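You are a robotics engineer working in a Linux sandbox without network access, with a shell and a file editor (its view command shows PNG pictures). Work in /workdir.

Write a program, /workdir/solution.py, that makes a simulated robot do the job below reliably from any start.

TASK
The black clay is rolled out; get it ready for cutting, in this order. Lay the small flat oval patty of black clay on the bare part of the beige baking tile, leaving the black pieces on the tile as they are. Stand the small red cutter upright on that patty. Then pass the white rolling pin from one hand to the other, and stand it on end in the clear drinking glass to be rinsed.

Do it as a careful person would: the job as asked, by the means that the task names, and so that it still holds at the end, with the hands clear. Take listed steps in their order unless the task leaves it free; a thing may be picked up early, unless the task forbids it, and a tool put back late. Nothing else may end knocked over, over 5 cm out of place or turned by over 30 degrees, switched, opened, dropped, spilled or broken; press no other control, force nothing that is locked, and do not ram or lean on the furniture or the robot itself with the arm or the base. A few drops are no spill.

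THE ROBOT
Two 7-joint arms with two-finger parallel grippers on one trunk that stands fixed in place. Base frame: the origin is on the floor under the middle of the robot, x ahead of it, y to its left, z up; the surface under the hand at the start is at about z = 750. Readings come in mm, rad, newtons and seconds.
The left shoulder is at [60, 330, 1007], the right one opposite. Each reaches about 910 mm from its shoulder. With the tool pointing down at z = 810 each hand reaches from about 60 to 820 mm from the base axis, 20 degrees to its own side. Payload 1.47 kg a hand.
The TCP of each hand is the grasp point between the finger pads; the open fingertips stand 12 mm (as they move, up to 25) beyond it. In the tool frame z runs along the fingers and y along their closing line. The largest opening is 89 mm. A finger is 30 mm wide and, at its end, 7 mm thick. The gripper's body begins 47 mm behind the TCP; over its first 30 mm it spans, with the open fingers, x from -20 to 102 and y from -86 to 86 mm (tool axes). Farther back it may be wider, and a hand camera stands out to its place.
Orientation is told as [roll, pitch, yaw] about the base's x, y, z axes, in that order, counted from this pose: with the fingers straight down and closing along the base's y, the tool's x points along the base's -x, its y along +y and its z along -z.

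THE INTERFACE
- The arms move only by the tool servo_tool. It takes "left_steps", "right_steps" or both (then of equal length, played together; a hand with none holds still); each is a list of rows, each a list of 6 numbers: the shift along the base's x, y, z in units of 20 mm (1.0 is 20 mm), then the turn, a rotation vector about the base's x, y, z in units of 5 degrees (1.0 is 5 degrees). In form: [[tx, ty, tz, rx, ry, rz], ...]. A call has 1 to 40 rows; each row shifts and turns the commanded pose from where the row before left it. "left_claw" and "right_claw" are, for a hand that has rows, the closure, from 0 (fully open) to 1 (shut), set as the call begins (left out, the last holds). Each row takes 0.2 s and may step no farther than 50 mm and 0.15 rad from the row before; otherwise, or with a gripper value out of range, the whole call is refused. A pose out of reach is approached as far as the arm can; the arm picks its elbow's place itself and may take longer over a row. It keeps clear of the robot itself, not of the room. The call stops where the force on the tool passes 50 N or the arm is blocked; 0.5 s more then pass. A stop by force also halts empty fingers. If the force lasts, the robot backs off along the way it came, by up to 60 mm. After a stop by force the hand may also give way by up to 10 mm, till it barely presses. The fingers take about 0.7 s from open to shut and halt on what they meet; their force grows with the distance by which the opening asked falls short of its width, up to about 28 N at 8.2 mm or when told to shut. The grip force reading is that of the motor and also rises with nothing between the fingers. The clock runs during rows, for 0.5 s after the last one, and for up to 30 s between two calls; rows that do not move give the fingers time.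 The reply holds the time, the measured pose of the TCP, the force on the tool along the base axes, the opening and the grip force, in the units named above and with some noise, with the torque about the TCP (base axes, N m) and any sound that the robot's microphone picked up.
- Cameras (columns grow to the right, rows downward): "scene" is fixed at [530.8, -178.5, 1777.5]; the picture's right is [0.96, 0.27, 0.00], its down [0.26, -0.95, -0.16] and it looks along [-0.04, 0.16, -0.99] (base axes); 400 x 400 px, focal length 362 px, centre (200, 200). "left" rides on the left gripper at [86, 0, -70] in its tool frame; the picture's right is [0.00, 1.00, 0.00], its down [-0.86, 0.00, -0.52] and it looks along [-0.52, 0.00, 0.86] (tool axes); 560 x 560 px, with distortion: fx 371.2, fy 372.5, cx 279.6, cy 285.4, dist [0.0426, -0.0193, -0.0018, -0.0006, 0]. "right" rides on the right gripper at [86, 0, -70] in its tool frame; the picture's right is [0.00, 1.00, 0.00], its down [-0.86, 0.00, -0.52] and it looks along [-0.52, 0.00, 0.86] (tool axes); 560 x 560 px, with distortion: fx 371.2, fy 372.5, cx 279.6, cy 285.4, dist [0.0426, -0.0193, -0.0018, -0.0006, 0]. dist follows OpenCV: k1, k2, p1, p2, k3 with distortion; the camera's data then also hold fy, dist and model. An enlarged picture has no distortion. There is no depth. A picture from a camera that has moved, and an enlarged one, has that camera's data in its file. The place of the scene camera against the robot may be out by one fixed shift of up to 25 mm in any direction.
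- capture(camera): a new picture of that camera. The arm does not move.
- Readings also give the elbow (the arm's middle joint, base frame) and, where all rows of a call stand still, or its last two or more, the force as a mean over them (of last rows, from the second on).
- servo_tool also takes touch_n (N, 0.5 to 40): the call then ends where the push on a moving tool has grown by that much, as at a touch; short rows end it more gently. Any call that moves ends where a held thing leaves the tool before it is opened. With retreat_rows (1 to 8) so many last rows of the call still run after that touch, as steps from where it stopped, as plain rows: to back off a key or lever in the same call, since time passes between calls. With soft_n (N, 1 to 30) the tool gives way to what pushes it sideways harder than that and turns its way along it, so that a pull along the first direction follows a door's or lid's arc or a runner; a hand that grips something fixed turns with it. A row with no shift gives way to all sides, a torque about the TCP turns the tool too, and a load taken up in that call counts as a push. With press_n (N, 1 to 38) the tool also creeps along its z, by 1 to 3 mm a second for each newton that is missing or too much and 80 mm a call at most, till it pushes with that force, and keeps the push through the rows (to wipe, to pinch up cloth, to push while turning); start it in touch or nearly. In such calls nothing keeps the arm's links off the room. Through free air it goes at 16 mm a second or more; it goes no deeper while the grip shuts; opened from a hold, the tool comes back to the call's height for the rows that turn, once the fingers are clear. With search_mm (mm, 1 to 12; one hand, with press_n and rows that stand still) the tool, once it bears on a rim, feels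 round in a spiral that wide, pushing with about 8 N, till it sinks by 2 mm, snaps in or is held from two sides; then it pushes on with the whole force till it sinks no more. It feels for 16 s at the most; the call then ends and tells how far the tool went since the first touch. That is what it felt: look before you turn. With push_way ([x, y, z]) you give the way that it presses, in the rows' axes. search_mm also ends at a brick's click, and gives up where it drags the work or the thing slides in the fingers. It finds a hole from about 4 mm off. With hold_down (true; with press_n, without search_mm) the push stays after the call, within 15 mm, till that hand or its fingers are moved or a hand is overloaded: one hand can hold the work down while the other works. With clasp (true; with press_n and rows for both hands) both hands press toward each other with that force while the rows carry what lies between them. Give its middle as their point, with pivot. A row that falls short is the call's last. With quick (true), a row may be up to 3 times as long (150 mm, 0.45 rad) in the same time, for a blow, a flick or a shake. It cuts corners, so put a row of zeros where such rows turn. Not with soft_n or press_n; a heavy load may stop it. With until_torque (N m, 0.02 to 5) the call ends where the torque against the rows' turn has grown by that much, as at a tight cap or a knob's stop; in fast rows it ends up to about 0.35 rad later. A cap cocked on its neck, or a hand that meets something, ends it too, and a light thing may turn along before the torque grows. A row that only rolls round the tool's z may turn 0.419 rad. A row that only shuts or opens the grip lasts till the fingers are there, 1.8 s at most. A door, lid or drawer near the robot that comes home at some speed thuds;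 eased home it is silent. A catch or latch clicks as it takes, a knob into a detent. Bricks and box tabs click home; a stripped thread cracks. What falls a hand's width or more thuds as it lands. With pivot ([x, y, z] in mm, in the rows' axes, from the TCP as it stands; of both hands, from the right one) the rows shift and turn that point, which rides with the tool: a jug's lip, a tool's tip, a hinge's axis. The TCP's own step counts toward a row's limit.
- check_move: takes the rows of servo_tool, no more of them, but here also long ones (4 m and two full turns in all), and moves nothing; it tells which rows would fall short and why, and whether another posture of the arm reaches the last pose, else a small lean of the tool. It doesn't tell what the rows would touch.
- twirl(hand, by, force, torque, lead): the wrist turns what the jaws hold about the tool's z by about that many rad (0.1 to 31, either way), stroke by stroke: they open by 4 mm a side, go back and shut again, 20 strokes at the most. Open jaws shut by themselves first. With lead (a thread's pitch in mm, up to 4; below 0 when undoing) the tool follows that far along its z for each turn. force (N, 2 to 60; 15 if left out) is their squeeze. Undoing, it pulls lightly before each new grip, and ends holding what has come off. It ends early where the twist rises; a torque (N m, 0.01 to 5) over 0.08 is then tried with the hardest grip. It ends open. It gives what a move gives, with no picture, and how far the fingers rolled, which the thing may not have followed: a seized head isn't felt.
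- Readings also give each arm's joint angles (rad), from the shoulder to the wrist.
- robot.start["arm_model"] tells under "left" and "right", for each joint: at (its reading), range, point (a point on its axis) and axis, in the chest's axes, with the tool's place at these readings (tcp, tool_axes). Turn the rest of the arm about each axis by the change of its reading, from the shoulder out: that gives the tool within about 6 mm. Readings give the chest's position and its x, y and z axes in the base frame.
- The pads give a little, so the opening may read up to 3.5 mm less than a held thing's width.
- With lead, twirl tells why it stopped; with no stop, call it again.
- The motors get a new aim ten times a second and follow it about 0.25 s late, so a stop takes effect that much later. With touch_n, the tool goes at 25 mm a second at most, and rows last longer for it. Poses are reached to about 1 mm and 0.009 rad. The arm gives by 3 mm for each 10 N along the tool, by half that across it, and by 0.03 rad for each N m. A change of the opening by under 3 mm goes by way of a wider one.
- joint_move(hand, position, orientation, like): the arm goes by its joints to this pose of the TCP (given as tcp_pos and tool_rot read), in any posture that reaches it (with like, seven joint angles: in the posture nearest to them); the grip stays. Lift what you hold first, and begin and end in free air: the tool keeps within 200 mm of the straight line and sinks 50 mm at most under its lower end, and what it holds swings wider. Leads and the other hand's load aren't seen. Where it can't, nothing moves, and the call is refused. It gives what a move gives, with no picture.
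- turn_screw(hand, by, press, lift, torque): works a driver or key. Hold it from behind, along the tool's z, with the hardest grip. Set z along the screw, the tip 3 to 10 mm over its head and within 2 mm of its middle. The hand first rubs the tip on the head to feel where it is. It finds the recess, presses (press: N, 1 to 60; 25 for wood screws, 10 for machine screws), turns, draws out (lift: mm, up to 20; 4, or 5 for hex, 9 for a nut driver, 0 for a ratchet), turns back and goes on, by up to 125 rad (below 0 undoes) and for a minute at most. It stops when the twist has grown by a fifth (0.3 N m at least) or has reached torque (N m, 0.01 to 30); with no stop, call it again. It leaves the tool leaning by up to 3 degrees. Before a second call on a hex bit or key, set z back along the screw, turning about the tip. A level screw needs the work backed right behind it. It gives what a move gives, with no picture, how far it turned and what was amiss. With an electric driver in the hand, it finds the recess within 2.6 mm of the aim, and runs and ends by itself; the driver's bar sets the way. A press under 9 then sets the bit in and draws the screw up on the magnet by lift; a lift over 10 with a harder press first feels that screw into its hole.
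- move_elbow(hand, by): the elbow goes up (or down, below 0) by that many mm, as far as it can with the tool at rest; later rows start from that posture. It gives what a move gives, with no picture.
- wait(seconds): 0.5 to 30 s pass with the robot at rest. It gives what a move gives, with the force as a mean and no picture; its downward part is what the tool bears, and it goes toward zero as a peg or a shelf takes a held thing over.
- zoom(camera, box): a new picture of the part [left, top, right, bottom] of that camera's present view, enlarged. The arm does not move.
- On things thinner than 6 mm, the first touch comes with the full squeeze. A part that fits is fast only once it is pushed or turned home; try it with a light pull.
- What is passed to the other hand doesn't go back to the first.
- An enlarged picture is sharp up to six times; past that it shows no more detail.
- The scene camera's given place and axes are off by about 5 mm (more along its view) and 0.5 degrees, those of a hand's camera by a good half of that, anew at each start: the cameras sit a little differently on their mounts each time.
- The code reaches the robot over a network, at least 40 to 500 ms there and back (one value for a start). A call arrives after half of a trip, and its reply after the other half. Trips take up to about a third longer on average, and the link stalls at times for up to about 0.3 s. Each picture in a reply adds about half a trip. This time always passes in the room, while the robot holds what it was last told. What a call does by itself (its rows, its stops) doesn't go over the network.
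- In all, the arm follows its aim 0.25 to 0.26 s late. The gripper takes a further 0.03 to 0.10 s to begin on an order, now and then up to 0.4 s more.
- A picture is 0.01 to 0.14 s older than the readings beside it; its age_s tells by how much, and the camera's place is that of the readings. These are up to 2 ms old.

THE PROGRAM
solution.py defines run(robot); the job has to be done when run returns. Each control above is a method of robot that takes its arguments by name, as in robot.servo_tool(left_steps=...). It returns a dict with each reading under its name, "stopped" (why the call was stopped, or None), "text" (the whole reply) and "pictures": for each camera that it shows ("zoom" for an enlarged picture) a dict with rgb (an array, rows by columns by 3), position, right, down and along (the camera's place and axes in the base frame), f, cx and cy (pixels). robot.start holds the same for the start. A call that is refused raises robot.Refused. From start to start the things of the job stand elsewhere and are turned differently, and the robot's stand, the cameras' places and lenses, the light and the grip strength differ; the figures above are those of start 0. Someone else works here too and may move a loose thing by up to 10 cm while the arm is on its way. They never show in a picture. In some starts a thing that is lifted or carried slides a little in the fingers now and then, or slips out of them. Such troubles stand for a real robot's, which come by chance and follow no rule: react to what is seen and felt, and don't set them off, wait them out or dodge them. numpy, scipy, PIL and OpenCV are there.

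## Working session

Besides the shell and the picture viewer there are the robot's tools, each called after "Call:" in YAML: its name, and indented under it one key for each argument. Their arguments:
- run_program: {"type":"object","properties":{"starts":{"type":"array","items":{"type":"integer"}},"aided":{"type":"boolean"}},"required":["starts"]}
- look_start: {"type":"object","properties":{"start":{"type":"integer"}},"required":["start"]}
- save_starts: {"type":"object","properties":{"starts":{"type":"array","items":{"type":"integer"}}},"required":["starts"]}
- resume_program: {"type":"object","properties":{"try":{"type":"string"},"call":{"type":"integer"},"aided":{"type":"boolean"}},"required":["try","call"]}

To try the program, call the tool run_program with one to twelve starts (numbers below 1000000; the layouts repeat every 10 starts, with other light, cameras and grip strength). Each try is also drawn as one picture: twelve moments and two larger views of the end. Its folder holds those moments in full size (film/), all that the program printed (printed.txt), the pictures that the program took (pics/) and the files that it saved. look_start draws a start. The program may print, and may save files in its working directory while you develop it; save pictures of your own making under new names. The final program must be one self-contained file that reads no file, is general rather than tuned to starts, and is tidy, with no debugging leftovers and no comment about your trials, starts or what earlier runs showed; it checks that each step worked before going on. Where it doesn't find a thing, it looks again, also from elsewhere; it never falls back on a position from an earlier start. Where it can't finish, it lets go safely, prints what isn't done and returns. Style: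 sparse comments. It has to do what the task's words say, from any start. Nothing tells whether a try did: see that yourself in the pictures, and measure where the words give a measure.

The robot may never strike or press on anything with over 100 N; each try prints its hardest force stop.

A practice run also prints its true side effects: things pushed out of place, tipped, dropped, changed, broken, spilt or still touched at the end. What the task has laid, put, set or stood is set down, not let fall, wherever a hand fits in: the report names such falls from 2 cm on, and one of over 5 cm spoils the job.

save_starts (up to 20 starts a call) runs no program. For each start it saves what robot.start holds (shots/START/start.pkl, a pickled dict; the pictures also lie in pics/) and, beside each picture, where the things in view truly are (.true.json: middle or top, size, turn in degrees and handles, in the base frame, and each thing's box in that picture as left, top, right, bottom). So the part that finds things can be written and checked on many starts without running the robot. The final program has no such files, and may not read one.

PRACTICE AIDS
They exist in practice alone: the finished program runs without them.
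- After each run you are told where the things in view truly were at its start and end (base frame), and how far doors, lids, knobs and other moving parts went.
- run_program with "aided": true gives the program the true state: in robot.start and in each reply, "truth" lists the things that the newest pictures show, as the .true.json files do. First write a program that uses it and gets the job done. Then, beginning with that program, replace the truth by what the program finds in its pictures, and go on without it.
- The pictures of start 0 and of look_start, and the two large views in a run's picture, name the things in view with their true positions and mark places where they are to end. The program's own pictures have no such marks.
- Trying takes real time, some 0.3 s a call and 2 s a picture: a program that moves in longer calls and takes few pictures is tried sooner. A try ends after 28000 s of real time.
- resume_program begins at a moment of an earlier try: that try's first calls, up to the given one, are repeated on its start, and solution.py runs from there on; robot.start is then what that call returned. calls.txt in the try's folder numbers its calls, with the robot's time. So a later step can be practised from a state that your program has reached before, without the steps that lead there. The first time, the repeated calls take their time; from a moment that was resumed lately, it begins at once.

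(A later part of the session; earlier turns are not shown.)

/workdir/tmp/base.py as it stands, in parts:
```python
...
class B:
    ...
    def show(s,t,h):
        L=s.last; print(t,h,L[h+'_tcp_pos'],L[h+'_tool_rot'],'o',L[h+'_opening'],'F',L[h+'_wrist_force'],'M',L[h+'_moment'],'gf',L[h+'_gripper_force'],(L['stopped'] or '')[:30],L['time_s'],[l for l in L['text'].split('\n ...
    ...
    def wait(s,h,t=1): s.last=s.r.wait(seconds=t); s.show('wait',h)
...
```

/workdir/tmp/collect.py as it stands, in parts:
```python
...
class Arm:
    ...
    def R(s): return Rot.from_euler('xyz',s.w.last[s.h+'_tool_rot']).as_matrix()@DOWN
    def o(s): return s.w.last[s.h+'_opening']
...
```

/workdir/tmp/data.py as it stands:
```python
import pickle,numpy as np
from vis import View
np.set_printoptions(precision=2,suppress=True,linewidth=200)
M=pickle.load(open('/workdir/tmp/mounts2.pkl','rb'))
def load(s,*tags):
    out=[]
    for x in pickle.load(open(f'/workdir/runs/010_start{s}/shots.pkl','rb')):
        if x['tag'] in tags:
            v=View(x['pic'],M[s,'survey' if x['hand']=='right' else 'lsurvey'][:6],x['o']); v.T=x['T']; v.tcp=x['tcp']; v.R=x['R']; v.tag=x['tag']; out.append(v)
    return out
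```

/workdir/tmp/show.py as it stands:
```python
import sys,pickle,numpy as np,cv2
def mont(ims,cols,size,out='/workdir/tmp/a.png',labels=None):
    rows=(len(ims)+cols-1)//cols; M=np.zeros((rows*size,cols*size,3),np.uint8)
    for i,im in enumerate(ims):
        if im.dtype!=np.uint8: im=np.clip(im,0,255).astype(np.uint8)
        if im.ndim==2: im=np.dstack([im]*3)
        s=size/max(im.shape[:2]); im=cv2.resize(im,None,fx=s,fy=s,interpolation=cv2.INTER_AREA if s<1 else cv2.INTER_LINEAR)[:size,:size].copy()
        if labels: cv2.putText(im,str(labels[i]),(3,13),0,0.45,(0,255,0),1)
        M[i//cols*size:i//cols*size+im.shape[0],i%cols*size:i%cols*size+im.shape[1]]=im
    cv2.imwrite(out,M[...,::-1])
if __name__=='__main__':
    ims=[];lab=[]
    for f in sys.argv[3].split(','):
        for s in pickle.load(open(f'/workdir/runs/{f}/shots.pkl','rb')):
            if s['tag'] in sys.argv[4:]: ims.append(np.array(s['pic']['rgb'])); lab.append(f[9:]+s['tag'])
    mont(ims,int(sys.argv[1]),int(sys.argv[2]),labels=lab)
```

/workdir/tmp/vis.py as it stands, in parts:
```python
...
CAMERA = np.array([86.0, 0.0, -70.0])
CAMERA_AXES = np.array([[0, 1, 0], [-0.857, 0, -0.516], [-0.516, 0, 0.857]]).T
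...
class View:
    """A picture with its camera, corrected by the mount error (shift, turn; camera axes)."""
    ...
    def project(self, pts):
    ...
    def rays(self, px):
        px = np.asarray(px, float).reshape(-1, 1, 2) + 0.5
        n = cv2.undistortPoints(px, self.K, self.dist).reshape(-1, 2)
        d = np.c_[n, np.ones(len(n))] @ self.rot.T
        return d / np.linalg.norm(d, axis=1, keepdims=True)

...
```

View /workdir/tmp/a.png

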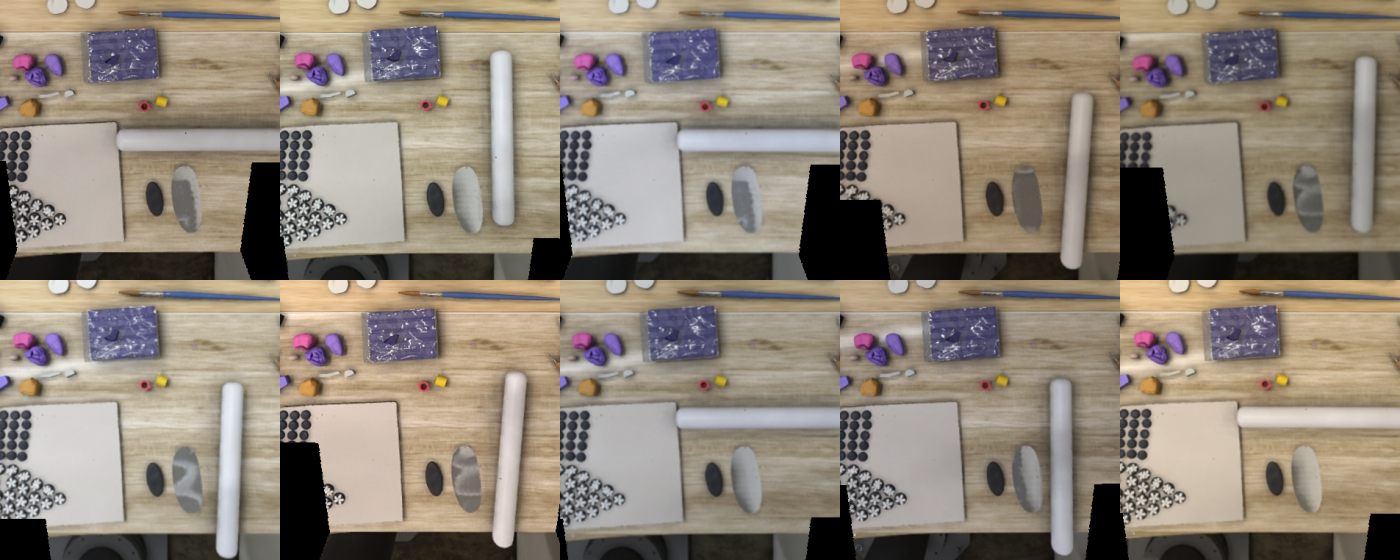

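```bash
cd /workdir/tmp; cat > t2.py <<'E'
from data import *
from vis import *
import show
ims=[]
for s in (13,15):
    for v in load(s,'cutter0z','cutterz','cutterlow','cutterheld'):
        ims.append(255*(v.rgb/255.)**0.7)
show.mont(ims,4,350)
for v in load(15,'cutterz','cutterlow'): print(v.K[0,0],v.K[:2,2],v.pos,v.T['red dot cutter'])
E
python3 t2.py
```

```text
2213.1 [289.1 418.4] [ 620.4  -266.27  894.37] {'name': 'red dot cutter', 'centre': [624.0, -193.0, 756.0], 'size': [18.0, 13.0, 13.0], 'yaw': -90.0, 'tilt': 0, 'foot_top_z': [750.0, 763.0]}
2213.1 [ 283.5 -109.1] [ 621.1  -274.67  848.87] {'name': 'red dot cutter', 'centre': [624.0, -193.0, 756.0], 'size': [18.0, 13.0, 13.0], 'yaw': -90.0, 'tilt': 0, 'foot_top_z': [750.0, 763.0]}
```

View /workdir/tmp/a.png

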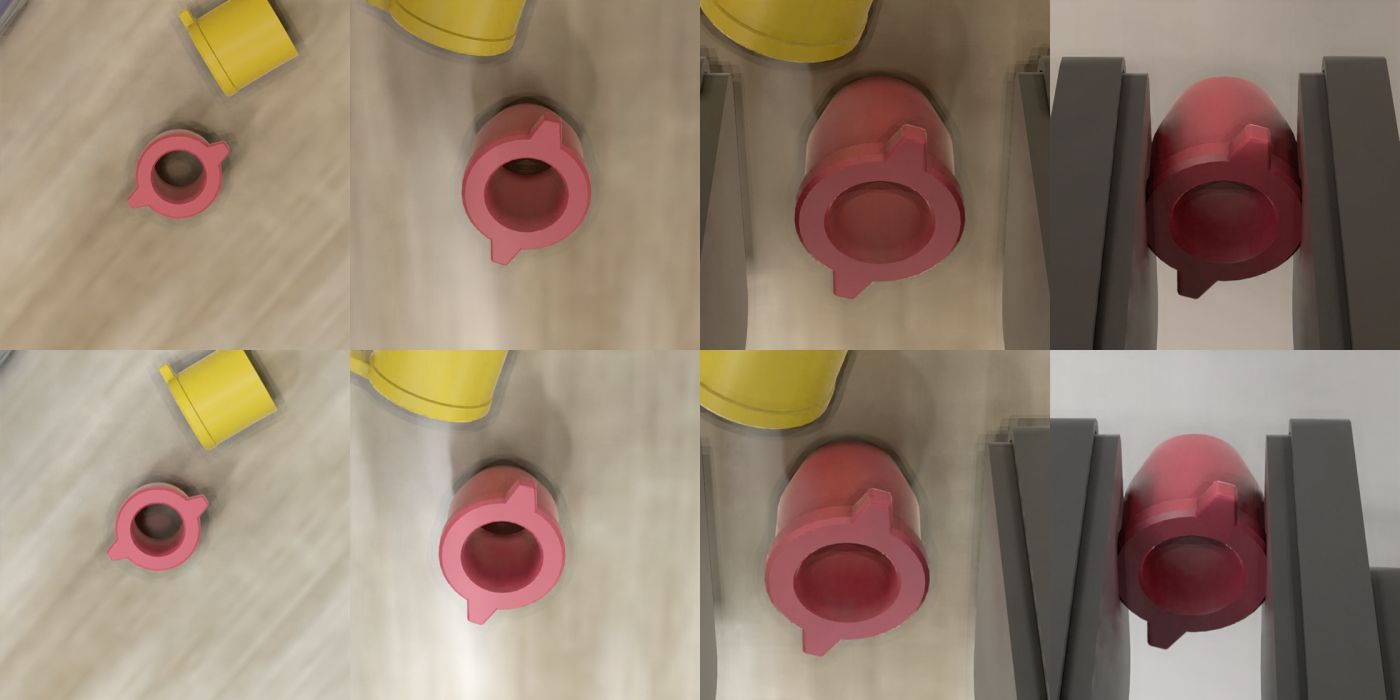

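```bash
cd /workdir/tmp; cat > cut.py <<'E'
from vis import *
def blur(a, s):
    return cv2.GaussianBlur(a, (0, 0), s)
def redness(img):
    r, g, b = np.moveaxis(np.log(img + 6), -1, 0)
    hue = (b - g < 0.3 * (r - g) + 0.08) & (b - g > -0.22 - 0.15 * (r - g))
    return (r + 0.5 * b - 1.5 * g) * hue
ANG=np.linspace(0,2*np.pi,48,endpoint=False); CIRCLE=np.c_[np.cos(ANG),np.sin(ANG)]
def rings(*pairs):
    return np.vstack([np.c_[r*CIRCLE,np.full(len(CIRCLE),z-6.5)] for z,r in pairs])
def parts(s):
    ear=np.array([(x,y*w,z-6.5) for x,w in ((5.5,s[6]),(s[5],s[7])) for y in (-1,1) for z in (11.4,13)])
    return [rings((13,s[0]),(12.4,s[1]),(11.3,s[1])),rings((11.3,s[2]),(s[9],s[3]),(0,s[4])),ear,ear@Rot.from_euler('z',180+s[8],degrees=True).as_matrix().T]
SHAPE=np.array([6.2,6.5,6,5.8,4.3,8.9,1.6,.9,0,6.])
def outline(v):
    m=ndimage.binary_fill_holes(redness(blur(v.rgb.astype(np.float32),1.2))>0.33)
    m=cv2.morphologyEx(np.uint8(m),cv2.MORPH_OPEN,np.ones((5,5)))
    c=max(cv2.findContours(m,cv2.RETR_EXTERNAL,cv2.CHAIN_APPROX_NONE)[0],key=cv2.contourArea)[:,0].astype(float)
    return c[::max(1,len(c)//160)]
def gaps(v,edge,centre,rot,P):
    along=edge@CIRCLE.T
    d=[(along-(v.project(centre+p@rot.T)@CIRCLE.T).max(0)).max(1) for p in P]
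    return (np.min(d,0)+0.5)*((centre-v.pos)@v.rot[:,2])/v.K[0,0]
if __name__=='__main__':
    from data import *
    import show
    D={s:[(v,outline(v)) for v in load(s,'cutter0z','cutterz','cutterlow')] for s in (11,13,15,17,18,19)}
    def res(x):
        P=parts(x[:10]); out=[]
        for i,s in enumerate(D):
            q=x[10+4*i:14+4*i]
            out+=[gaps(v,e,q[:3],Rot.from_euler('z',q[3],degrees=True).as_matrix(),P) for v,e in D[s]]
        return np.concatenate(out)
    x=np.r_[SHAPE,np.concatenate([np.r_[D[s][0][0].T['red dot cutter']['centre'],-105] for s in D])]
    r=least_squares(res,x,loss='soft_l1',f_scale=0.15,diff_step=None); x=r.x; print(x[:10]); print(x[10:].reshape(-1,4)); print(np.median(abs(r.fun)),np.percentile(abs(r.fun),90))
    P=parts(x[:10]); ims=[]
    for i,s in enumerate(D):
        q=x[10+4*i:14+4*i]
        for v,e in D[s]:
            im=v.rgb.copy()
            for p in P: cv2.polylines(im,[cv2.convexHull(np.int32(v.project(q[:3]+p@Rot.from_euler('z',q[3],degrees=True).as_matrix().T)))],1,(0,255,0))
            for p in e: cv2.circle(im,np.int32(p),1,(0,0,255))
            ims.append(im[90:490,80:480])
    show.mont(ims[:12],6,230)
E
python3 cut.py
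```

```text
[6.95 6.75 5.83 5.5  4.54 9.09 1.6  1.14 0.59 2.72]
[[ 623.49 -243.72  756.36 -109.44]
 [ 574.82 -192.81  756.94 -109.59]
 [ 623.07 -193.84  756.92 -109.37]
 [ 623.5  -242.35  756.82 -109.65]
 [ 574.51 -243.41  756.55 -109.82]
 [ 624.58 -243.05  756.07 -109.17]]
0.12838950979516456 0.3041810690378757
```

View /workdir/tmp/a.png

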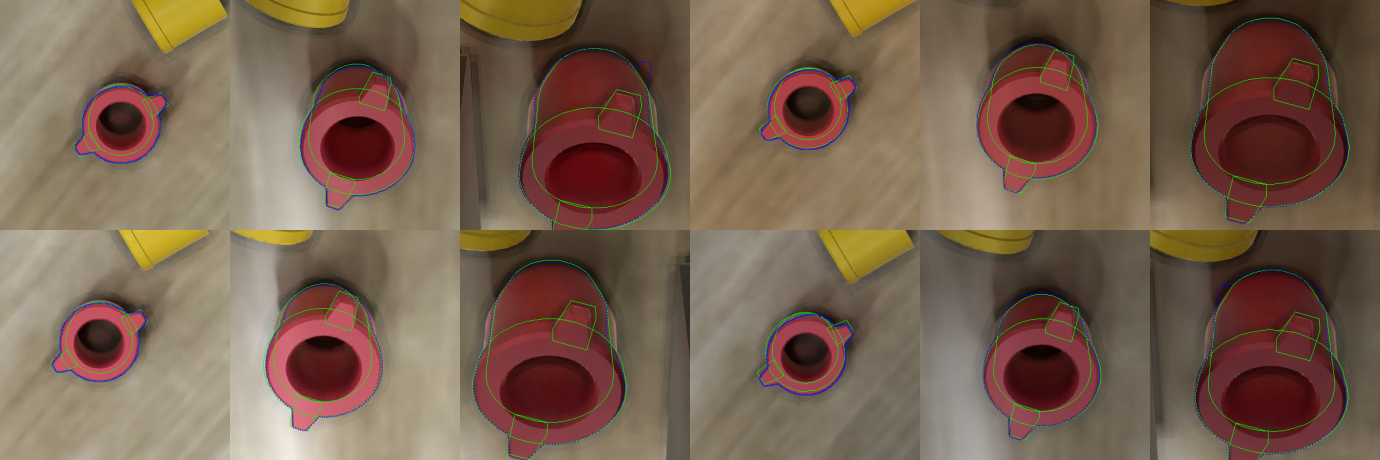

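```bash
cd /workdir/tmp; cat > t2.py <<'E'
from cut import *
from data import *
import show
P=parts([6.75,6.75,5.9,5.5,4.5,9.1,1.6,1.1,0,2.7]); ims=[]
for s in (11,13,15,17,18,19):
    for v in load(s,'cutterlow','cuttergrip','cutterheld','cutterheld2'):
        e=outline(v); R=v.R; tcp=v.tcp
        def pose(x): return tcp+R@x[:3], R@Rot.from_euler('yz',[0,0]).as_matrix()@Rot.from_euler('y',x[3],degrees=True).as_matrix()@np.diag([-1.,1,-1])@Rot.from_euler('z',x[4],degrees=True).as_matrix()
        f=lambda x,w:np.r_[gaps(v,e,*pose(x),P),w*x[3]]
        a=least_squares(f,[5,0,21.5,0,-19],loss='soft_l1',f_scale=0.1,args=(0.001,)); b=least_squares(f,[5,0,21.5,0,-19],loss='soft_l1',f_scale=0.1,args=(10,))
        print(s,v.tag[6:],a.x,b.x[:3],'%.2f'%np.percentile(abs(a.fun),80),'true',R.T@(v.T['red dot cutter']['centre']+np.array([0,0,.5])-tcp))
        if v.tag in('cutterheld','cuttergrip'):
            im=v.rgb.copy(); c,Q=pose(a.x)
            for p in P: cv2.polylines(im,[cv2.convexHull(np.int32(v.project(c+p@Q.T)))],1,(0,255,0))
            for p in e: cv2.circle(im,np.int32(p),2,(0,0,255))
            ims.append(im[90:540,55:505])
show.mont(ims[:12],6,230)
E
python3 t2.py
```

```text
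11 low [  6.6   -0.42  21.78   1.87 -18.7 ] [ 6.8  -0.42 21.6 ] 0.11 true [ 5.37 -0.74 22.18]
11 grip [ 12.16  -0.33  16.01 -12.91 -17.4 ] [10.5  -0.3  17.91] 0.76 true [ 5.26  0.06 21.08]
11 held [  7.02   1.5   20.04  -7.51 -19.04] [ 5.36  1.56 21.64] 0.50 true [ 5.83  0.99 21.87]
11 held2 [  5.06   0.76  21.6    0.02 -19.24] [ 5.06  0.76 21.6 ] 0.24 true [ 4.66  0.23 21.82]
13 low [  5.92  -0.79  19.68   0.47 -18.64] [ 5.97 -0.79 19.64] 0.07 true [ 5.46  0.1  20.98]
13 grip [  5.65  -1.27  20.04   0.22 -18.8 ] [ 5.68 -1.26 20.01] 0.27 true [ 5.36  0.1  19.98]
13 held [ 10.86  -0.04  15.78 -11.05 -17.45] [ 8.74 -0.08 18.02] 0.52 true [ 5.07  0.48 20.81]
13 held2 [  7.76   0.1   18.71  -1.05 -18.76] [ 7.61  0.1  18.86] 0.24 true [ 5.53 -0.14 20.2 ]
15 low [  5.88   0.89  21.57   1.22 -18.66] [ 6.02  0.9  21.45] 0.08 true [ 4.94  0.06 22.29]
15 grip [  6.81   0.41  20.67  -2.67 -17.85] [ 6.37  0.41 21.11] 0.35 true [ 4.94  0.06 21.29]
15 held [  6.45   0.95  19.83  -6.38 -17.7 ] [ 4.96  0.86 21.32] 0.48 true [ 4.65  0.47 21.41]
15 held2 [  3.86   0.76  22.99   2.18 -19.07] [ 4.14  0.77 22.72] 0.21 true [ 4.12  0.47 22.11]
17 low [  4.8   -0.05  19.62   1.76 -18.17] [ 4.98 -0.05 19.46] 0.15 true [ 4.44 -0.39 21.11]
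17 grip [  9.58   0.11  15.22  -9.78 -17.69] [ 9.15  0.19 15.81] 0.96 true [ 4.54 -0.29 20.41]
17 held [  7.81  -0.98  16.71 -11.4  -18.04] [ 5.22 -0.91 19.3 ] 0.51 true [ 4.46  0.79 20.32]
17 held2 [  4.64  -0.9   20.01  -0.61 -19.79] [ 4.56 -0.89 20.08] 0.28 true [ 4.54  0.58 20.91]
18 low [  5.87  -0.46  21.36   0.01 -18.8 ] [ 5.87 -0.46 21.35] 0.12 true [ 5.4   0.22 21.5 ]
18 grip [ 10.73  -1.24  16.23  -8.07 -16.06] [10.51 -1.21 16.69] 0.82 true [ 5.4   0.22 20.6 ]
18 held [  9.75   0.47  17.33 -10.25 -17.43] [ 7.74  0.48 19.53] 0.55 true [ 5.67  0.17 21.  ]
18 held2 [  6.33   0.19  20.41  -0.55 -19.67] [ 6.27  0.19 20.46] 0.27 true [ 5.27 -0.43 21.  ]
19 low [  5.18  -0.03  22.55   0.9  -19.  ] [ 5.29 -0.03 22.45] 0.09 true [ 4.75  0.5  22.69]
19 grip [  6.35  -0.96  21.25  -2.41 -18.79] [ 5.92 -1.   21.67] 0.49 true [ 4.74 -0.5  21.59]
19 held [  8.45  -0.83  19.83  -8.03 -17.87] [ 6.46 -0.87 21.88] 0.54 true [ 4.91 -1.   21.49]
19 held2 [  5.92   0.25  22.52   1.2  -19.12] [ 6.07  0.26 22.38] 0.25 true [ 4.86 -0.45 22.5 ]
```

View /workdir/tmp/a.png

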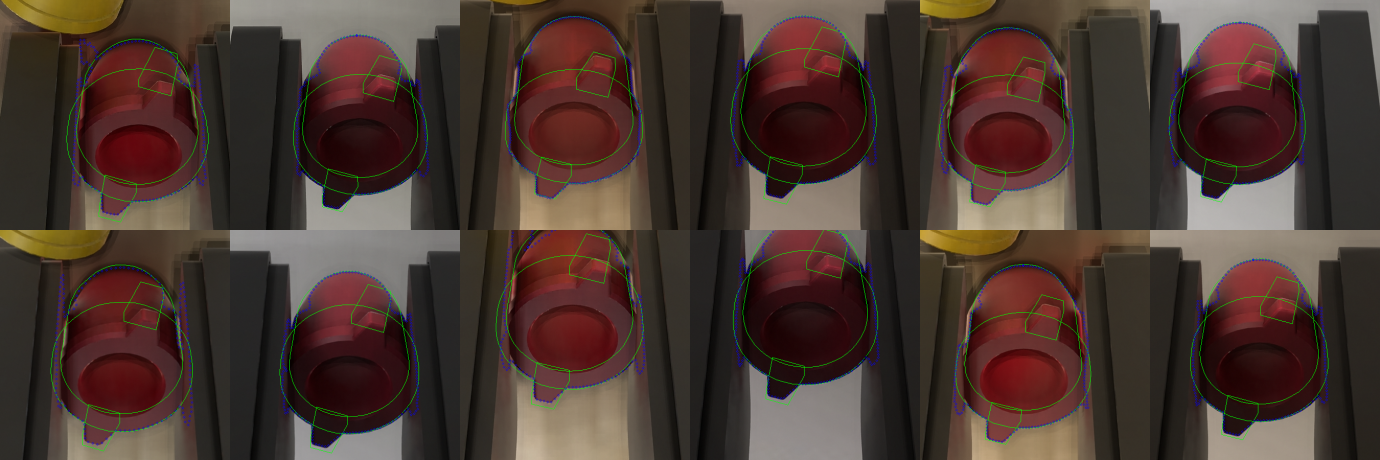

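```bash
cd /workdir/tmp; cat > t2.py <<'E'
from data import *
from vis import *
for s in (0,1,2):
    S=pickle.load(open(f'../shots/{s}/start.pkl','rb')); v=View(S['pictures']['right']); R=Rot.from_euler('xyz',S['right_tool_rot']).as_matrix()@np.diag([-1.,1,-1])
    print(R.T@(v.pos-S['right_tcp_pos']),np.round(R.T@v.rot,4).T.tolist())
for v in load(11,'survey','patty','pattyz','cutterz','cutterlow','cuttergrip','cutterheld','cutterheld2','patty3'):
    pos,rot=v.given; R=rot@CAMERA_AXES.T; print(v.tag,pos-R@CAMERA-v.tcp,np.degrees(Rot.from_matrix(R@v.R.T).as_rotvec()))
E
python3 t2.py; grep -n "tcp_pos" -m3 -A3 ../runs/010_start11/printed.txt | head
```

```text
[ 86.8   0.2 -70.5] [[-0.0011, 1.0, -0.0011], [-0.8565, -0.0016, -0.5162], [-0.5162, 0.0004, 0.8565]]
[ 86.3  -0.7 -70.5] [[-0.0011, 1.0, 0.0015], [-0.8558, -0.0001, -0.5174], [-0.5174, -0.0019, 0.8558]]
[ 85.7   0.1 -70.6] [[-0.0001, 1.0, 0.0004], [-0.8565, 0.0001, -0.5161], [-0.5161, -0.0003, 0.8565]]
survey [-0.24 -0.61  0.24] [-0.12 -0.03  0.  ]
survey [-0.01 -0.74  0.58] [-0.12  0.11 -0.11]
survey [-0.27 -0.99  0.61] [-0.16  0.05  0.06]
survey [-0.95 -0.92  0.36] [-0.04  0.03  0.01]
survey [-0.17 -0.31  0.4 ] [-0.11  0.13 -0.09]
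patty [ 0.   -0.42  0.57] [-0.08  0.12 -0.12]
pattyz [ 0.19 -0.49  0.67] [-0.09  0.12 -0.15]
cutterz [-0.3  -0.59  0.53] [ 0.06 -0.04  0.02]
cutterlow [ 0.01 -1.09  0.12] [ 0.06  0.01 -0.04]
cuttergrip [ 0.22 -1.09  0.13] [0.06 0.02 0.  ]
patty3 [ 0.14 -1.11  0.31] [-0.15  0.11 -0.15]
cutterheld [ 0.24 -1.28  0.3 ] [-0.16  0.1  -0.19]
cutterheld2 [-0.18 -0.63  0.44] [-0.16  0.12  0.04]
```

```bash
cd /workdir; cat > solution.py <<'E'
import numpy as np, pickle
from scipy.spatial.transform import Rotation as Rot
DOWN=np.diag([-1.,1.,-1.])
def axes(a): return Rot.from_euler('ZXY',[a[0],0,-a[1]],degrees=True).as_matrix()@DOWN
def run(r):
    f=open('log.txt','w'); np.set_printoptions(precision=2,suppress=True,linewidth=200); pics=[]
    def note(tag,L):
        p=np.array(L['right_tcp_pos']); R=Rot.from_euler('xyz',L['right_tool_rot']).as_matrix()@DOWN; x=''
        if L.get('pictures'):
            c=L['pictures']['right']; x=c['position']-R@[86,0,-70]-p; pics.append((c,p,R))
        print(tag,L['time_s'],p,L['right_tool_rot'],x,np.array(L['right_joint angles']),L['right_elbow'],L['right_wrist_force'],(L['stopped'] or '')[:40],file=f)
    def jm(p,a):
        az=np.arctan2(p[1]+330,p[0]-60)
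        note('jm',r.joint_move(hand='right',position=p,orientation=Rot.from_matrix(axes(a)@DOWN).as_euler('xyz').tolist(),like=[az,0.2,0,1.6,0,1.4,az-np.radians(a[0]-180)]))
    r.joint_move(hand='left',position=[480,250,1100],orientation=[0,0,3.1415],like=[0.25,-0.2,0,2.0,0,1.3,0.2])
    jm([450,-230,1050],(180,0)); jm([500,-230,860],(180,0))
    for i in range(3): note('cap',r.capture(camera='right'))
    for i in range(3): note('wait',r.wait(seconds=10)); note('cap',r.capture(camera='right'))
    note('mv',r.servo_tool(right_steps=[[0,0,-1,0,0,0]]))
    for i in range(3): note('cap',r.capture(camera='right'))
    note('mv',r.servo_tool(right_steps=[[0,0,1,0,0,0]]+[[0]*6]*3))
    for i in range(2): note('cap',r.capture(camera='right'))
    for p,a in (([376,-260,835],(190,0)),([524,-230,825],(90,0)),([520,-275,960],(110,-5)),([445,-224,900],(185,-38)),([380,-250,930],(265,0)),([440,-240,800],(190,0))):
        jm(p,a); note('cap',r.capture(camera='right'))
    note('grip',r.servo_tool(right_steps=[[0]*6]*4,right_claw=1-29/89))
    note('mv',r.servo_tool(right_steps=[[0,0,-1,0,0,0]]))
    for k in range(2):
        note('touch',r.servo_tool(right_steps=[[0,0,-0.04,0,0,0]]*14,touch_n=2)); note('wait',r.wait(seconds=0.5))
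        note('mv',r.servo_tool(right_steps=[[0,0,0.2,0,0,0]]))
    pickle.dump(pics,open('p.pkl','wb'))
E
```

```text
(no output)
```

Call:
run_program:
  starts: [14]
  aided: true

```text
start 14: the program crashed; ended at 9 s after 4 calls; force stops 0; side effects: none; picture: runs/011_start14/film.png
truly, at the start (base frame, mm): black clay patty middle [396.0, -207.0, 753.0]; baking tile top [437.0, -95.0, 756.0], turned -90.0 degrees; red dot cutter middle [524.0, -193.0, 756.0], turned -90.0 degrees; rolling pin middle [475.0, -324.0, 764.0], turned -2.0 degrees; rinse glass middle [670.0, 180.0, 796.0], turned -90.0 degrees; daisy charm middle [391.0, 27.0, 758.0], turned -90.0 degrees; daisy charm middle [374.0, 24.0, 758.0], turned -90.0 degrees; oval steel scraper middle [395.0, -251.0, 752.0], turned 8.0 degrees; daisy charm middle [356.0, 25.0, 758.0], turned -90.0 degrees; two-flower charm middle [409.0, 21.0, 758.0], turned -160.0 degrees; daisy charm middle [392.0, 10.0, 758.0], turned -90.0 degrees; daisy charm middle [375.0, 6.0, 758.0], turned -90.0 degrees; daisy charm middle [357.0, 6.0, 758.0], turned -90.0 degrees; daisy charm middle [341.0, 13.0, 758.0], turned -90.0 degrees; two-flower charm middle [411.0, 3.0, 758.0], turned -80.0 degrees; plain black clay disc middle [433.0, 15.0, 758.0]
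truly, at the end (base frame, mm): black clay patty middle [396.0, -207.0, 753.0]; baking tile top [437.0, -95.0, 756.0], turned -90.0 degrees; red dot cutter middle [524.0, -193.0, 756.0], turned -90.0 degrees; rolling pin middle [475.0, -324.0, 764.0], turned -2.0 degrees; rinse glass middle [670.0, 180.0, 796.0], turned -90.0 degrees; yellow dot cutter middle [531.0, -216.0, 756.0], turned -105.0 degrees; lilac clay crumb middle [578.0, -260.0, 751.0], turned -90.0 degrees; dark purple clay offcut middle [586.0, -153.0, 775.0]; wrapped purple clay block middle [592.0, -161.0, 760.0], turned -86.0 degrees; oval steel scraper middle [395.0, -251.0, 752.0], turned 8.0 degrees; white clay offcut middle [540.0, -91.0, 754.0]; resin brush middle [645.0, -270.0, 755.0], turned 88.0 degrees; white clay strip middle [537.0, -63.0, 752.0]; ball stylus middle [520.0, -403.0, 755.0], turned 41.0 degrees; oblong lilac clay lump middle [580.0, -72.0, 756.0]; needle tool middle [556.0, -404.0, 754.0], turned 25.0 degrees
truly, parts that move: clay scale tare button slides from 0 (shut) to 2 (open) mm: -0 at the start, -0 to -0 on the way, -0 at the end
Traceback (most recent call last):
  File "solution.py", line 17, in run
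    for i in range(3): note('cap',r.capture(camera='right'))
                       ~~~~^^^^^^^^^^^^^^^^^^^^^^^^^^^^^^^^^
  File "solution.py", line 8, in note
    p=np.array(L['right_tcp_pos']); R=Rot.from_euler('xyz',L['right_tool_rot']).as_matrix()@DOWN; x=''
               ~^^^^^^^^^^^^^^^^^
KeyError: 'right_tcp_pos'
```

```bash
cd /workdir; cat runs/011_start14/log.txt | sed 's/  */ /g'
```

```text
jm 7.5 [ 449.9 -230.2 1049.5] [0.003, -0.004, -3.138] [ 0.23 -0.26 0.01 2.07 0. 1.33 0.24] [37.4, -335.8, 1302.5] [-0.1, -0.8, -0.1] 
jm 9.0 [ 500. -230.3 860. ] [0.003, -0.005, -3.14] [ 0.21 0.09 0.01 2.26 -0. 0.79 0.23] [134.7, -313.2, 1294.0] [-0.1, 0.3, 0.6] 
```

```bash
cd /workdir; python3 - <<'E'
s=open('solution.py').read()
s=s.replace("    def note(tag,L):\n","    last={}\n    def note(tag,L):\n        last.update(L); L=last\n")
open('solution.py','w').write(s)
E
```

```text
(no output)
```

Call:
run_program:
  starts: [14]
  aided: true

```text
start 14: the program ran to its end; ended at 76 s after 39 calls; force stops 0; side effects: none; picture: runs/012_start14/film.png
truly, at the start (base frame, mm): black clay patty middle [396.0, -207.0, 753.0]; baking tile top [437.0, -95.0, 756.0], turned -90.0 degrees; red dot cutter middle [524.0, -193.0, 756.0], turned -90.0 degrees; rolling pin middle [475.0, -324.0, 764.0], turned -2.0 degrees; rinse glass middle [670.0, 180.0, 796.0], turned -90.0 degrees; daisy charm middle [391.0, 27.0, 758.0], turned -90.0 degrees; daisy charm middle [374.0, 24.0, 758.0], turned -90.0 degrees; oval steel scraper middle [395.0, -251.0, 752.0], turned 8.0 degrees; daisy charm middle [356.0, 25.0, 758.0], turned -90.0 degrees; two-flower charm middle [409.0, 21.0, 758.0], turned -160.0 degrees; daisy charm middle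 [392.0, 10.0, 758.0], turned -90.0 degrees; daisy charm middle [375.0, 6.0, 758.0], turned -90.0 degrees; daisy charm middle [357.0, 6.0, 758.0], turned -90.0 degrees; daisy charm middle [341.0, 13.0, 758.0], turned -90.0 degrees; two-flower charm middle [411.0, 3.0, 758.0], turned -80.0 degrees; plain black clay disc middle [433.0, 15.0, 758.0]
truly, at the end (base frame, mm): black clay patty middle [396.0, -207.0, 753.0]; baking tile top [437.0, -95.0, 756.0], turned -90.0 degrees; red dot cutter middle [524.0, -193.0, 756.0], turned -90.0 degrees; rolling pin middle [475.0, -324.0, 764.0], turned -2.0 degrees; rinse glass middle [670.0, 180.0, 796.0], turned -90.0 degrees; oval steel scraper middle [395.0, -251.0, 752.0], turned 8.0 degrees; yellow dot cutter middle [531.0, -216.0, 756.0], turned -105.0 degrees; dark purple clay offcut middle [586.0, -153.0, 775.0]; wrapped purple clay block middle [592.0, -161.0, 760.0], turned -86.0 degrees; daisy charm middle [371.0, -79.0, 758.0], turned -90.0 degrees; white clay offcut middle [540.0, -91.0, 754.0]; baking tile middle [414.0, -61.0, 753.0], turned -90.0 degrees; ball stylus middle [520.0, -403.0, 755.0], turned 41.0 degrees; two-flower charm middle [382.0, -64.0, 758.0], turned -150.0 degrees; daisy charm middle [364.0, -62.0, 758.0], turned -90.0 degrees; two-flower charm middle [390.0, -48.0, 758.0], turned -60.0 degrees
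truly, parts that move: clay scale tare button slides from 0 (shut) to 2 (open) mm: -0 at the start, -0 to -0 on the way, -0 at the end
```

```bash
cd /workdir; cat runs/012_start14/log.txt | sed 's/  */ /g' | awk '/^cap/{match($0,/\] \[[^]]*\] \[[^]]*\]/); split($0,a,"] "); print $1,$2,a[3]; next} {print}'
```

```text
jm 7.5 [ 450.3 -230. 1049.3] [0.0, -0.004, 3.141] [ 0.23 -0.26 0.02 2.07 0.01 1.33 0.25] [37.4, -334.8, 1302.5] [-0.2, -0.8, 0.0] 
jm 9.0 [ 499.8 -230.5 860.4] [0.0, -0.005, 3.138] [0.21 0.09 0.01 2.26 0. 0.79 0.23] [135.8, -313.7, 1295.4] [0.3, -0.3, -0.2] 
cap 9.0 [ 0.95 -0.29 0.63
cap 9.0 [1.15 0.51 0.23
cap 9.0 [1.25 0.51 0.33
wait 20.7 [ 500.1 -229.6 860.3] [-0.002, -0.003, 3.138] [0.21 0.09 0.01 2.26 0. 0.79 0.23] [135.8, -313.7, 1295.4] [-0.5, 0.3, 0.0] 
cap 20.7 [ 1.09 -0.25 0.26
wait 31.7 [ 500.1 -229.6 860.3] [-0.002, -0.003, 3.138] [0.21 0.09 0.01 2.26 0. 0.79 0.23] [135.8, -313.7, 1295.4] [0.7, -0.1, -0.2] 
cap 31.7 [ 1.09 -0.25 0.26
wait 42.8 [ 500.1 -229.6 860.3] [-0.002, -0.003, 3.138] [0.21 0.09 0.01 2.26 0. 0.79 0.23] [135.8, -313.7, 1295.4] [0.2, 0.2, 0.0] 
cap 42.8 [ 1.09 -0.25 0.26
mv 44.0 [ 500.8 -230.2 840.8] [0.0, -0.003, 3.138] [0.21 0.13 0.01 2.28 0. 0.73 0.23] [146.8, -308.4, 1291.7] [0.1, 0.0, 0.1] 
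cap 44.0 [ 0.99 -0.69 0.26
cap 44.0 [ 0.99 -0.59 0.36
cap 44.0 [ 0.99 -0.59 0.46
mv 46.5 [ 500.3 -229.7 859.8] [-0.002, -0.003, 3.138] [0.21 0.09 0.01 2.26 0. 0.79 0.23] [138.7, -312.6, 1294.8] [0.2, -0.3, -0.7] 
cap 46.5 [ 1.29 -0.25 0.26
cap 46.5 [ 1.29 -0.25 0.26
jm 49.3 [ 376.6 -259.9 835. ] [0.0, -0.004, -2.969] [ 0.21 -0.26 0.01 2.73 0. 0.67 0.04] [37.5, -334.7, 1305.3] [1.2, -0.8, 0.3] 
cap 49.3 [ 1.1 -0.22 0.44
jm 53.2 [ 523.9 -230.3 825.2] [0.0, -0.005, 1.571] [ 0.55 0.24 -0.35 2.21 0.13 0.71 1.69] [166.4, -283.9, 1278.2] [0.2, 0.1, -0.6] 
cap 53.2 [ 0.58 -0.65 0.43
jm 54.9 [ 519.8 -275. 959.6] [-0.004, 0.084, 1.92] [ 0.26 -0.03 -0.1 2.1 -0.1 1.05 1.42] [104.3, -323.7, 1301.3] [-0.2, -0.1, 0.5] 
cap 54.9 [ 1.15 -0.7 0.63
jm 58.6 [ 444.3 -223.9 899.9] [-0.003, 0.667, -3.056] [-0.42 -0.48 1.03 2.81 1.37 0.06 -0.76] [-25.5, -241.0, 1278.0] [0.5, -0.2, -0.1] 
cap 58.6 [ 1.21 -0.57 0.4 
jm 62.0 [ 393.2 -172. 953.4] [0.079, 0.286, -1.928] [ 0.38 -0.51 -0.01 2.64 0.22 0.77 -0.97] [-31.8, -363.3, 1287.7] [-0.5, -0.5, -0.4] stopped (right hand): the arm was blocke
cap 62.0 [ 0.81 -0.19 0.19
jm 64.4 [ 439.7 -240.3 799.8] [-0.002, 0.0, -2.972] [0.21 0.05 0.02 2.53 0. 0.56 0.06] [125.2, -315.6, 1299.8] [0.3, -0.2, 0.6] 
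cap 64.4 [1.41 0.02 1. 
grip 66.6 [ 440.1 -239.9 799.9] [-0.002, 0.0, -2.969] [0.22 0.05 0.02 2.53 0. 0.56 0.06] [125.2, -315.6, 1299.8] [-0.2, -0.6, -0.1] 
mv 67.5 [ 439.7 -240.6 781.3] [-0.002, 0.0, -2.97] [ 0.21 0.11 0.02 2.54 -0. 0.49 0.06] [140.2, -311.3, 1293.8] [-0.3, 0.1, -0.5] 
touch 69.8 [ 439.6 -239.9 775.5] [0.0, 0.0, -2.969] [ 0.22 0.12 0.02 2.54 -0. 0.48 0.06] [143.5, -310.6, 1292.3] [0.1, 0.0, 0.6] stopped in row 8 (right hand): the force
wait 71.0 [ 439.6 -239.9 775.6] [0.0, 0.0, -2.969] [ 0.22 0.12 0.02 2.54 -0. 0.48 0.06] [143.5, -310.6, 1292.3] [0.4, -0.1, 0.4] 
mv 71.9 [ 439.3 -239.9 780. ] [-0.002, 0.002, -2.969] [ 0.21 0.11 0.02 2.54 -0. 0.49 0.06] [144.4, -309.3, 1293.1] [-1.0, 0.2, -0.3] 
touch 74.1 [ 439.6 -239.7 775.6] [0.0, 0.0, -2.969] [ 0.22 0.12 0.02 2.54 -0. 0.48 0.06] [145.2, -311.7, 1292.3] [0.1, -0.7, -0.7] stopped in row 7 (right hand): the force
wait 75.3 [ 439.6 -239.7 775.6] [0.0, 0.0, -2.969] [ 0.21 0.12 0.02 2.54 -0. 0.48 0.06] [145.2, -311.7, 1292.3] [0.0, -0.2, 0.6] 
mv 76.2 [ 439.6 -239.6 779.3] [-0.002, 0.002, -2.969] [ 0.21 0.11 0.02 2.54 -0. 0.49 0.06] [144.3, -307.9, 1291.7] [-0.1, 0.4, 0.8] 
```

```bash
cd /workdir/tmp; cat > t2.py <<'E'
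from cut import *
from data import *
import show
ims=[]
for s in (11,15,17):
    for v in load(s,'cutterlow','cuttergrip','cutterheld','cutterheld2'):
        r=redness(blur(v.rgb.astype(np.float32),1.2))
        ims.append(cv2.applyColorMap(np.uint8(np.clip(r/1.2,0,1)*255),cv2.COLORMAP_TURBO)[...,::-1][70:530,50:510])
show.mont(ims[:12],4,260)
E
python3 t2.py
```

```text
(no output)
```

View /workdir/tmp/a.png

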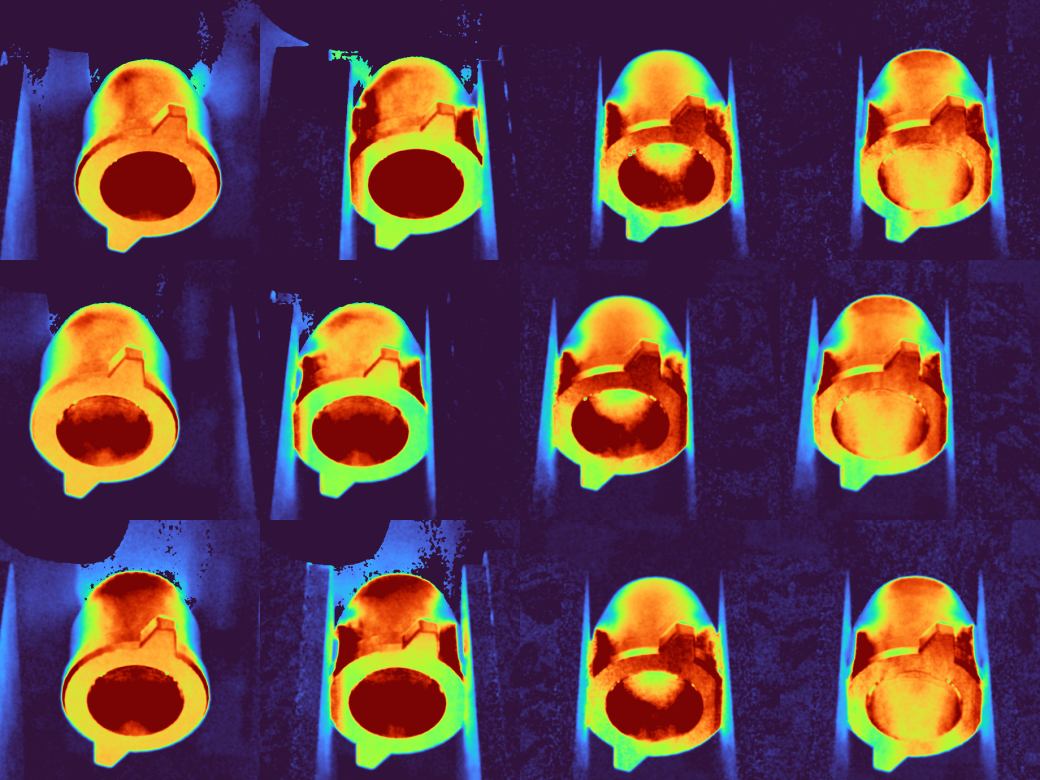

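```bash
cd /workdir/tmp; cat > t2.py <<'E'
from cut import *
from data import *
import show
def outline(v):
    m=ndimage.binary_fill_holes(redness(blur(v.rgb.astype(np.float32),1.2))>0.33)
    m=cv2.morphologyEx(np.uint8(m),cv2.MORPH_OPEN,np.ones((5,5)))
    c=max(cv2.findContours(m,cv2.RETR_EXTERNAL,cv2.CHAIN_APPROX_NONE)[0],key=cv2.contourArea)[:,0].astype(float)
    return c[::2]
D=[]
for s in (11,13,15,17,18,19):
    for v in load(s,'cuttergrip','cutterheld','cutterheld2'):
        e=outline(v); R=v.given[1]@CAMERA_AXES.T; tcp=v.given[0]-R@CAMERA
        d=v.rays(e)@R; o=(v.pos-tcp)@R; q=o+d*((18-o[2])/d[:,2])[:,None]
        D.append((s,v,e[np.abs(q[:,1])<np.where(q[:,0]>8,3.2,5.2)],R,tcp))
def pose(x,R,tcp): return tcp+R@x[:3], R@Rot.from_euler('y',x[3],degrees=True).as_matrix()@np.diag([-1.,1,-1])@Rot.from_euler('z',x[4],degrees=True).as_matrix()
for sh in ([6.75,6.75,5.9,5.5,4.5,9.1,1.6,1.1,0,2.7],):
  P=parts(sh)
  for s,v,e,R,tcp in D:
        f=lambda x,w:np.r_[gaps(v,e,*pose(x,R,tcp),P),w*x[3]]
        a=least_squares(f,[5,0,21.5,0,-19],loss='soft_l1',f_scale=0.05,args=(0.001,)); b=least_squares(f,[5,0,21.5,1e-3,-19],loss='soft_l1',f_scale=0.05,args=(10,))
        print(s,v.tag[6:],a.x,b.x[:3],'%.2f %.2f'%(np.percentile(abs(a.fun),80),np.percentile(abs(b.fun),80)),'true',R.T@(v.T['red dot cutter']['centre']+np.array([0,0,.5])-tcp))
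E
python3 t2.py
```

```text
11 grip [  5.1    0.04  22.22   1.3  -18.79] [ 5.35  0.05 22.  ] 0.05 0.05 true [ 4.2   0.27 21.22]
11 held [  4.32   0.03  23.07   1.8  -18.45] [ 4.66  0.04 22.75] 0.04 0.04 true [ 5.87 -0.39 22.16]
11 held2 [  5.23   0.03  22.16   1.87 -18.27] [ 5.57  0.05 21.86] 0.05 0.06 true [ 5.01 -0.41 22.26]
13 grip [  5.38  -0.31  20.98   1.6  -18.82] [ 5.68 -0.29 20.7 ] 0.05 0.04 true [ 5.37  1.03 20.68]
13 held [  5.11  -0.33  21.3    2.41 -18.58] [ 5.57 -0.3  20.87] 0.05 0.04 true [ 3.96  0.22 21.47]
13 held2 [  5.86  -0.31  20.55   2.35 -18.4 ] [ 6.28 -0.27 20.16] 0.05 0.05 true [ 4.65 -0.51 21.  ]
15 grip [  4.76   0.03  22.62   1.09 -19.05] [ 4.98  0.04 22.41] 0.05 0.05 true [ 4.1  -0.44 22.02]
15 held [  4.11   0.03  23.32   1.58 -19.07] [ 4.44  0.05 23.01] 0.04 0.04 true [ 4.84 -0.45 22.31]
15 held2 [  4.95   0.02  22.45   2.72 -18.78] [ 5.45  0.07 21.99] 0.05 0.06 true [ 4.96 -0.22 21.88]
17 grip [  5.1   -0.32  20.55   1.51 -18.95] [ 5.36 -0.3  20.33] 0.06 0.07 true [ 4.8  -0.81 21.05]
17 held [  3.78  -0.3   21.89   1.83 -19.04] [ 4.11 -0.28 21.6 ] 0.05 0.03 true [ 5.    1.43 20.94]
17 held2 [  4.95  -0.28  20.75   1.09 -18.99] [ 5.15 -0.27 20.57] 0.06 0.06 true [ 5.07  1.27 21.47]
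18 grip [  4.67   0.29  20.92  -5.55 -21.5 ] [ 3.06  0.18 22.57] 0.13 0.16 true [ 3.81  1.05 20.34]
18 held [  3.67  -0.12  21.95   2.07 -18.28] [ 4.12 -0.11 21.51] 0.04 0.04 true [ 3.94 -0.43 20.89]
18 held2 [  4.35  -0.13  21.23   2.52 -18.39] [ 4.86 -0.1  20.74] 0.05 0.05 true [ 4.05 -0.63 21.03]
19 grip [  4.57  -0.06  23.03   1.32 -18.97] [ 4.83 -0.05 22.78] 0.05 0.04 true [ 4.53  0.42 21.75]
19 held [  4.08  -0.07  23.6    1.94 -18.87] [ 4.47 -0.05 23.23] 0.04 0.04 true [ 3.83 -0.23 21.85]
19 held2 [  5.04  -0.06  22.62   2.04 -18.56] [ 5.42 -0.03 22.27] 0.06 0.06 true [ 3.94 -0.7  22.66]
```

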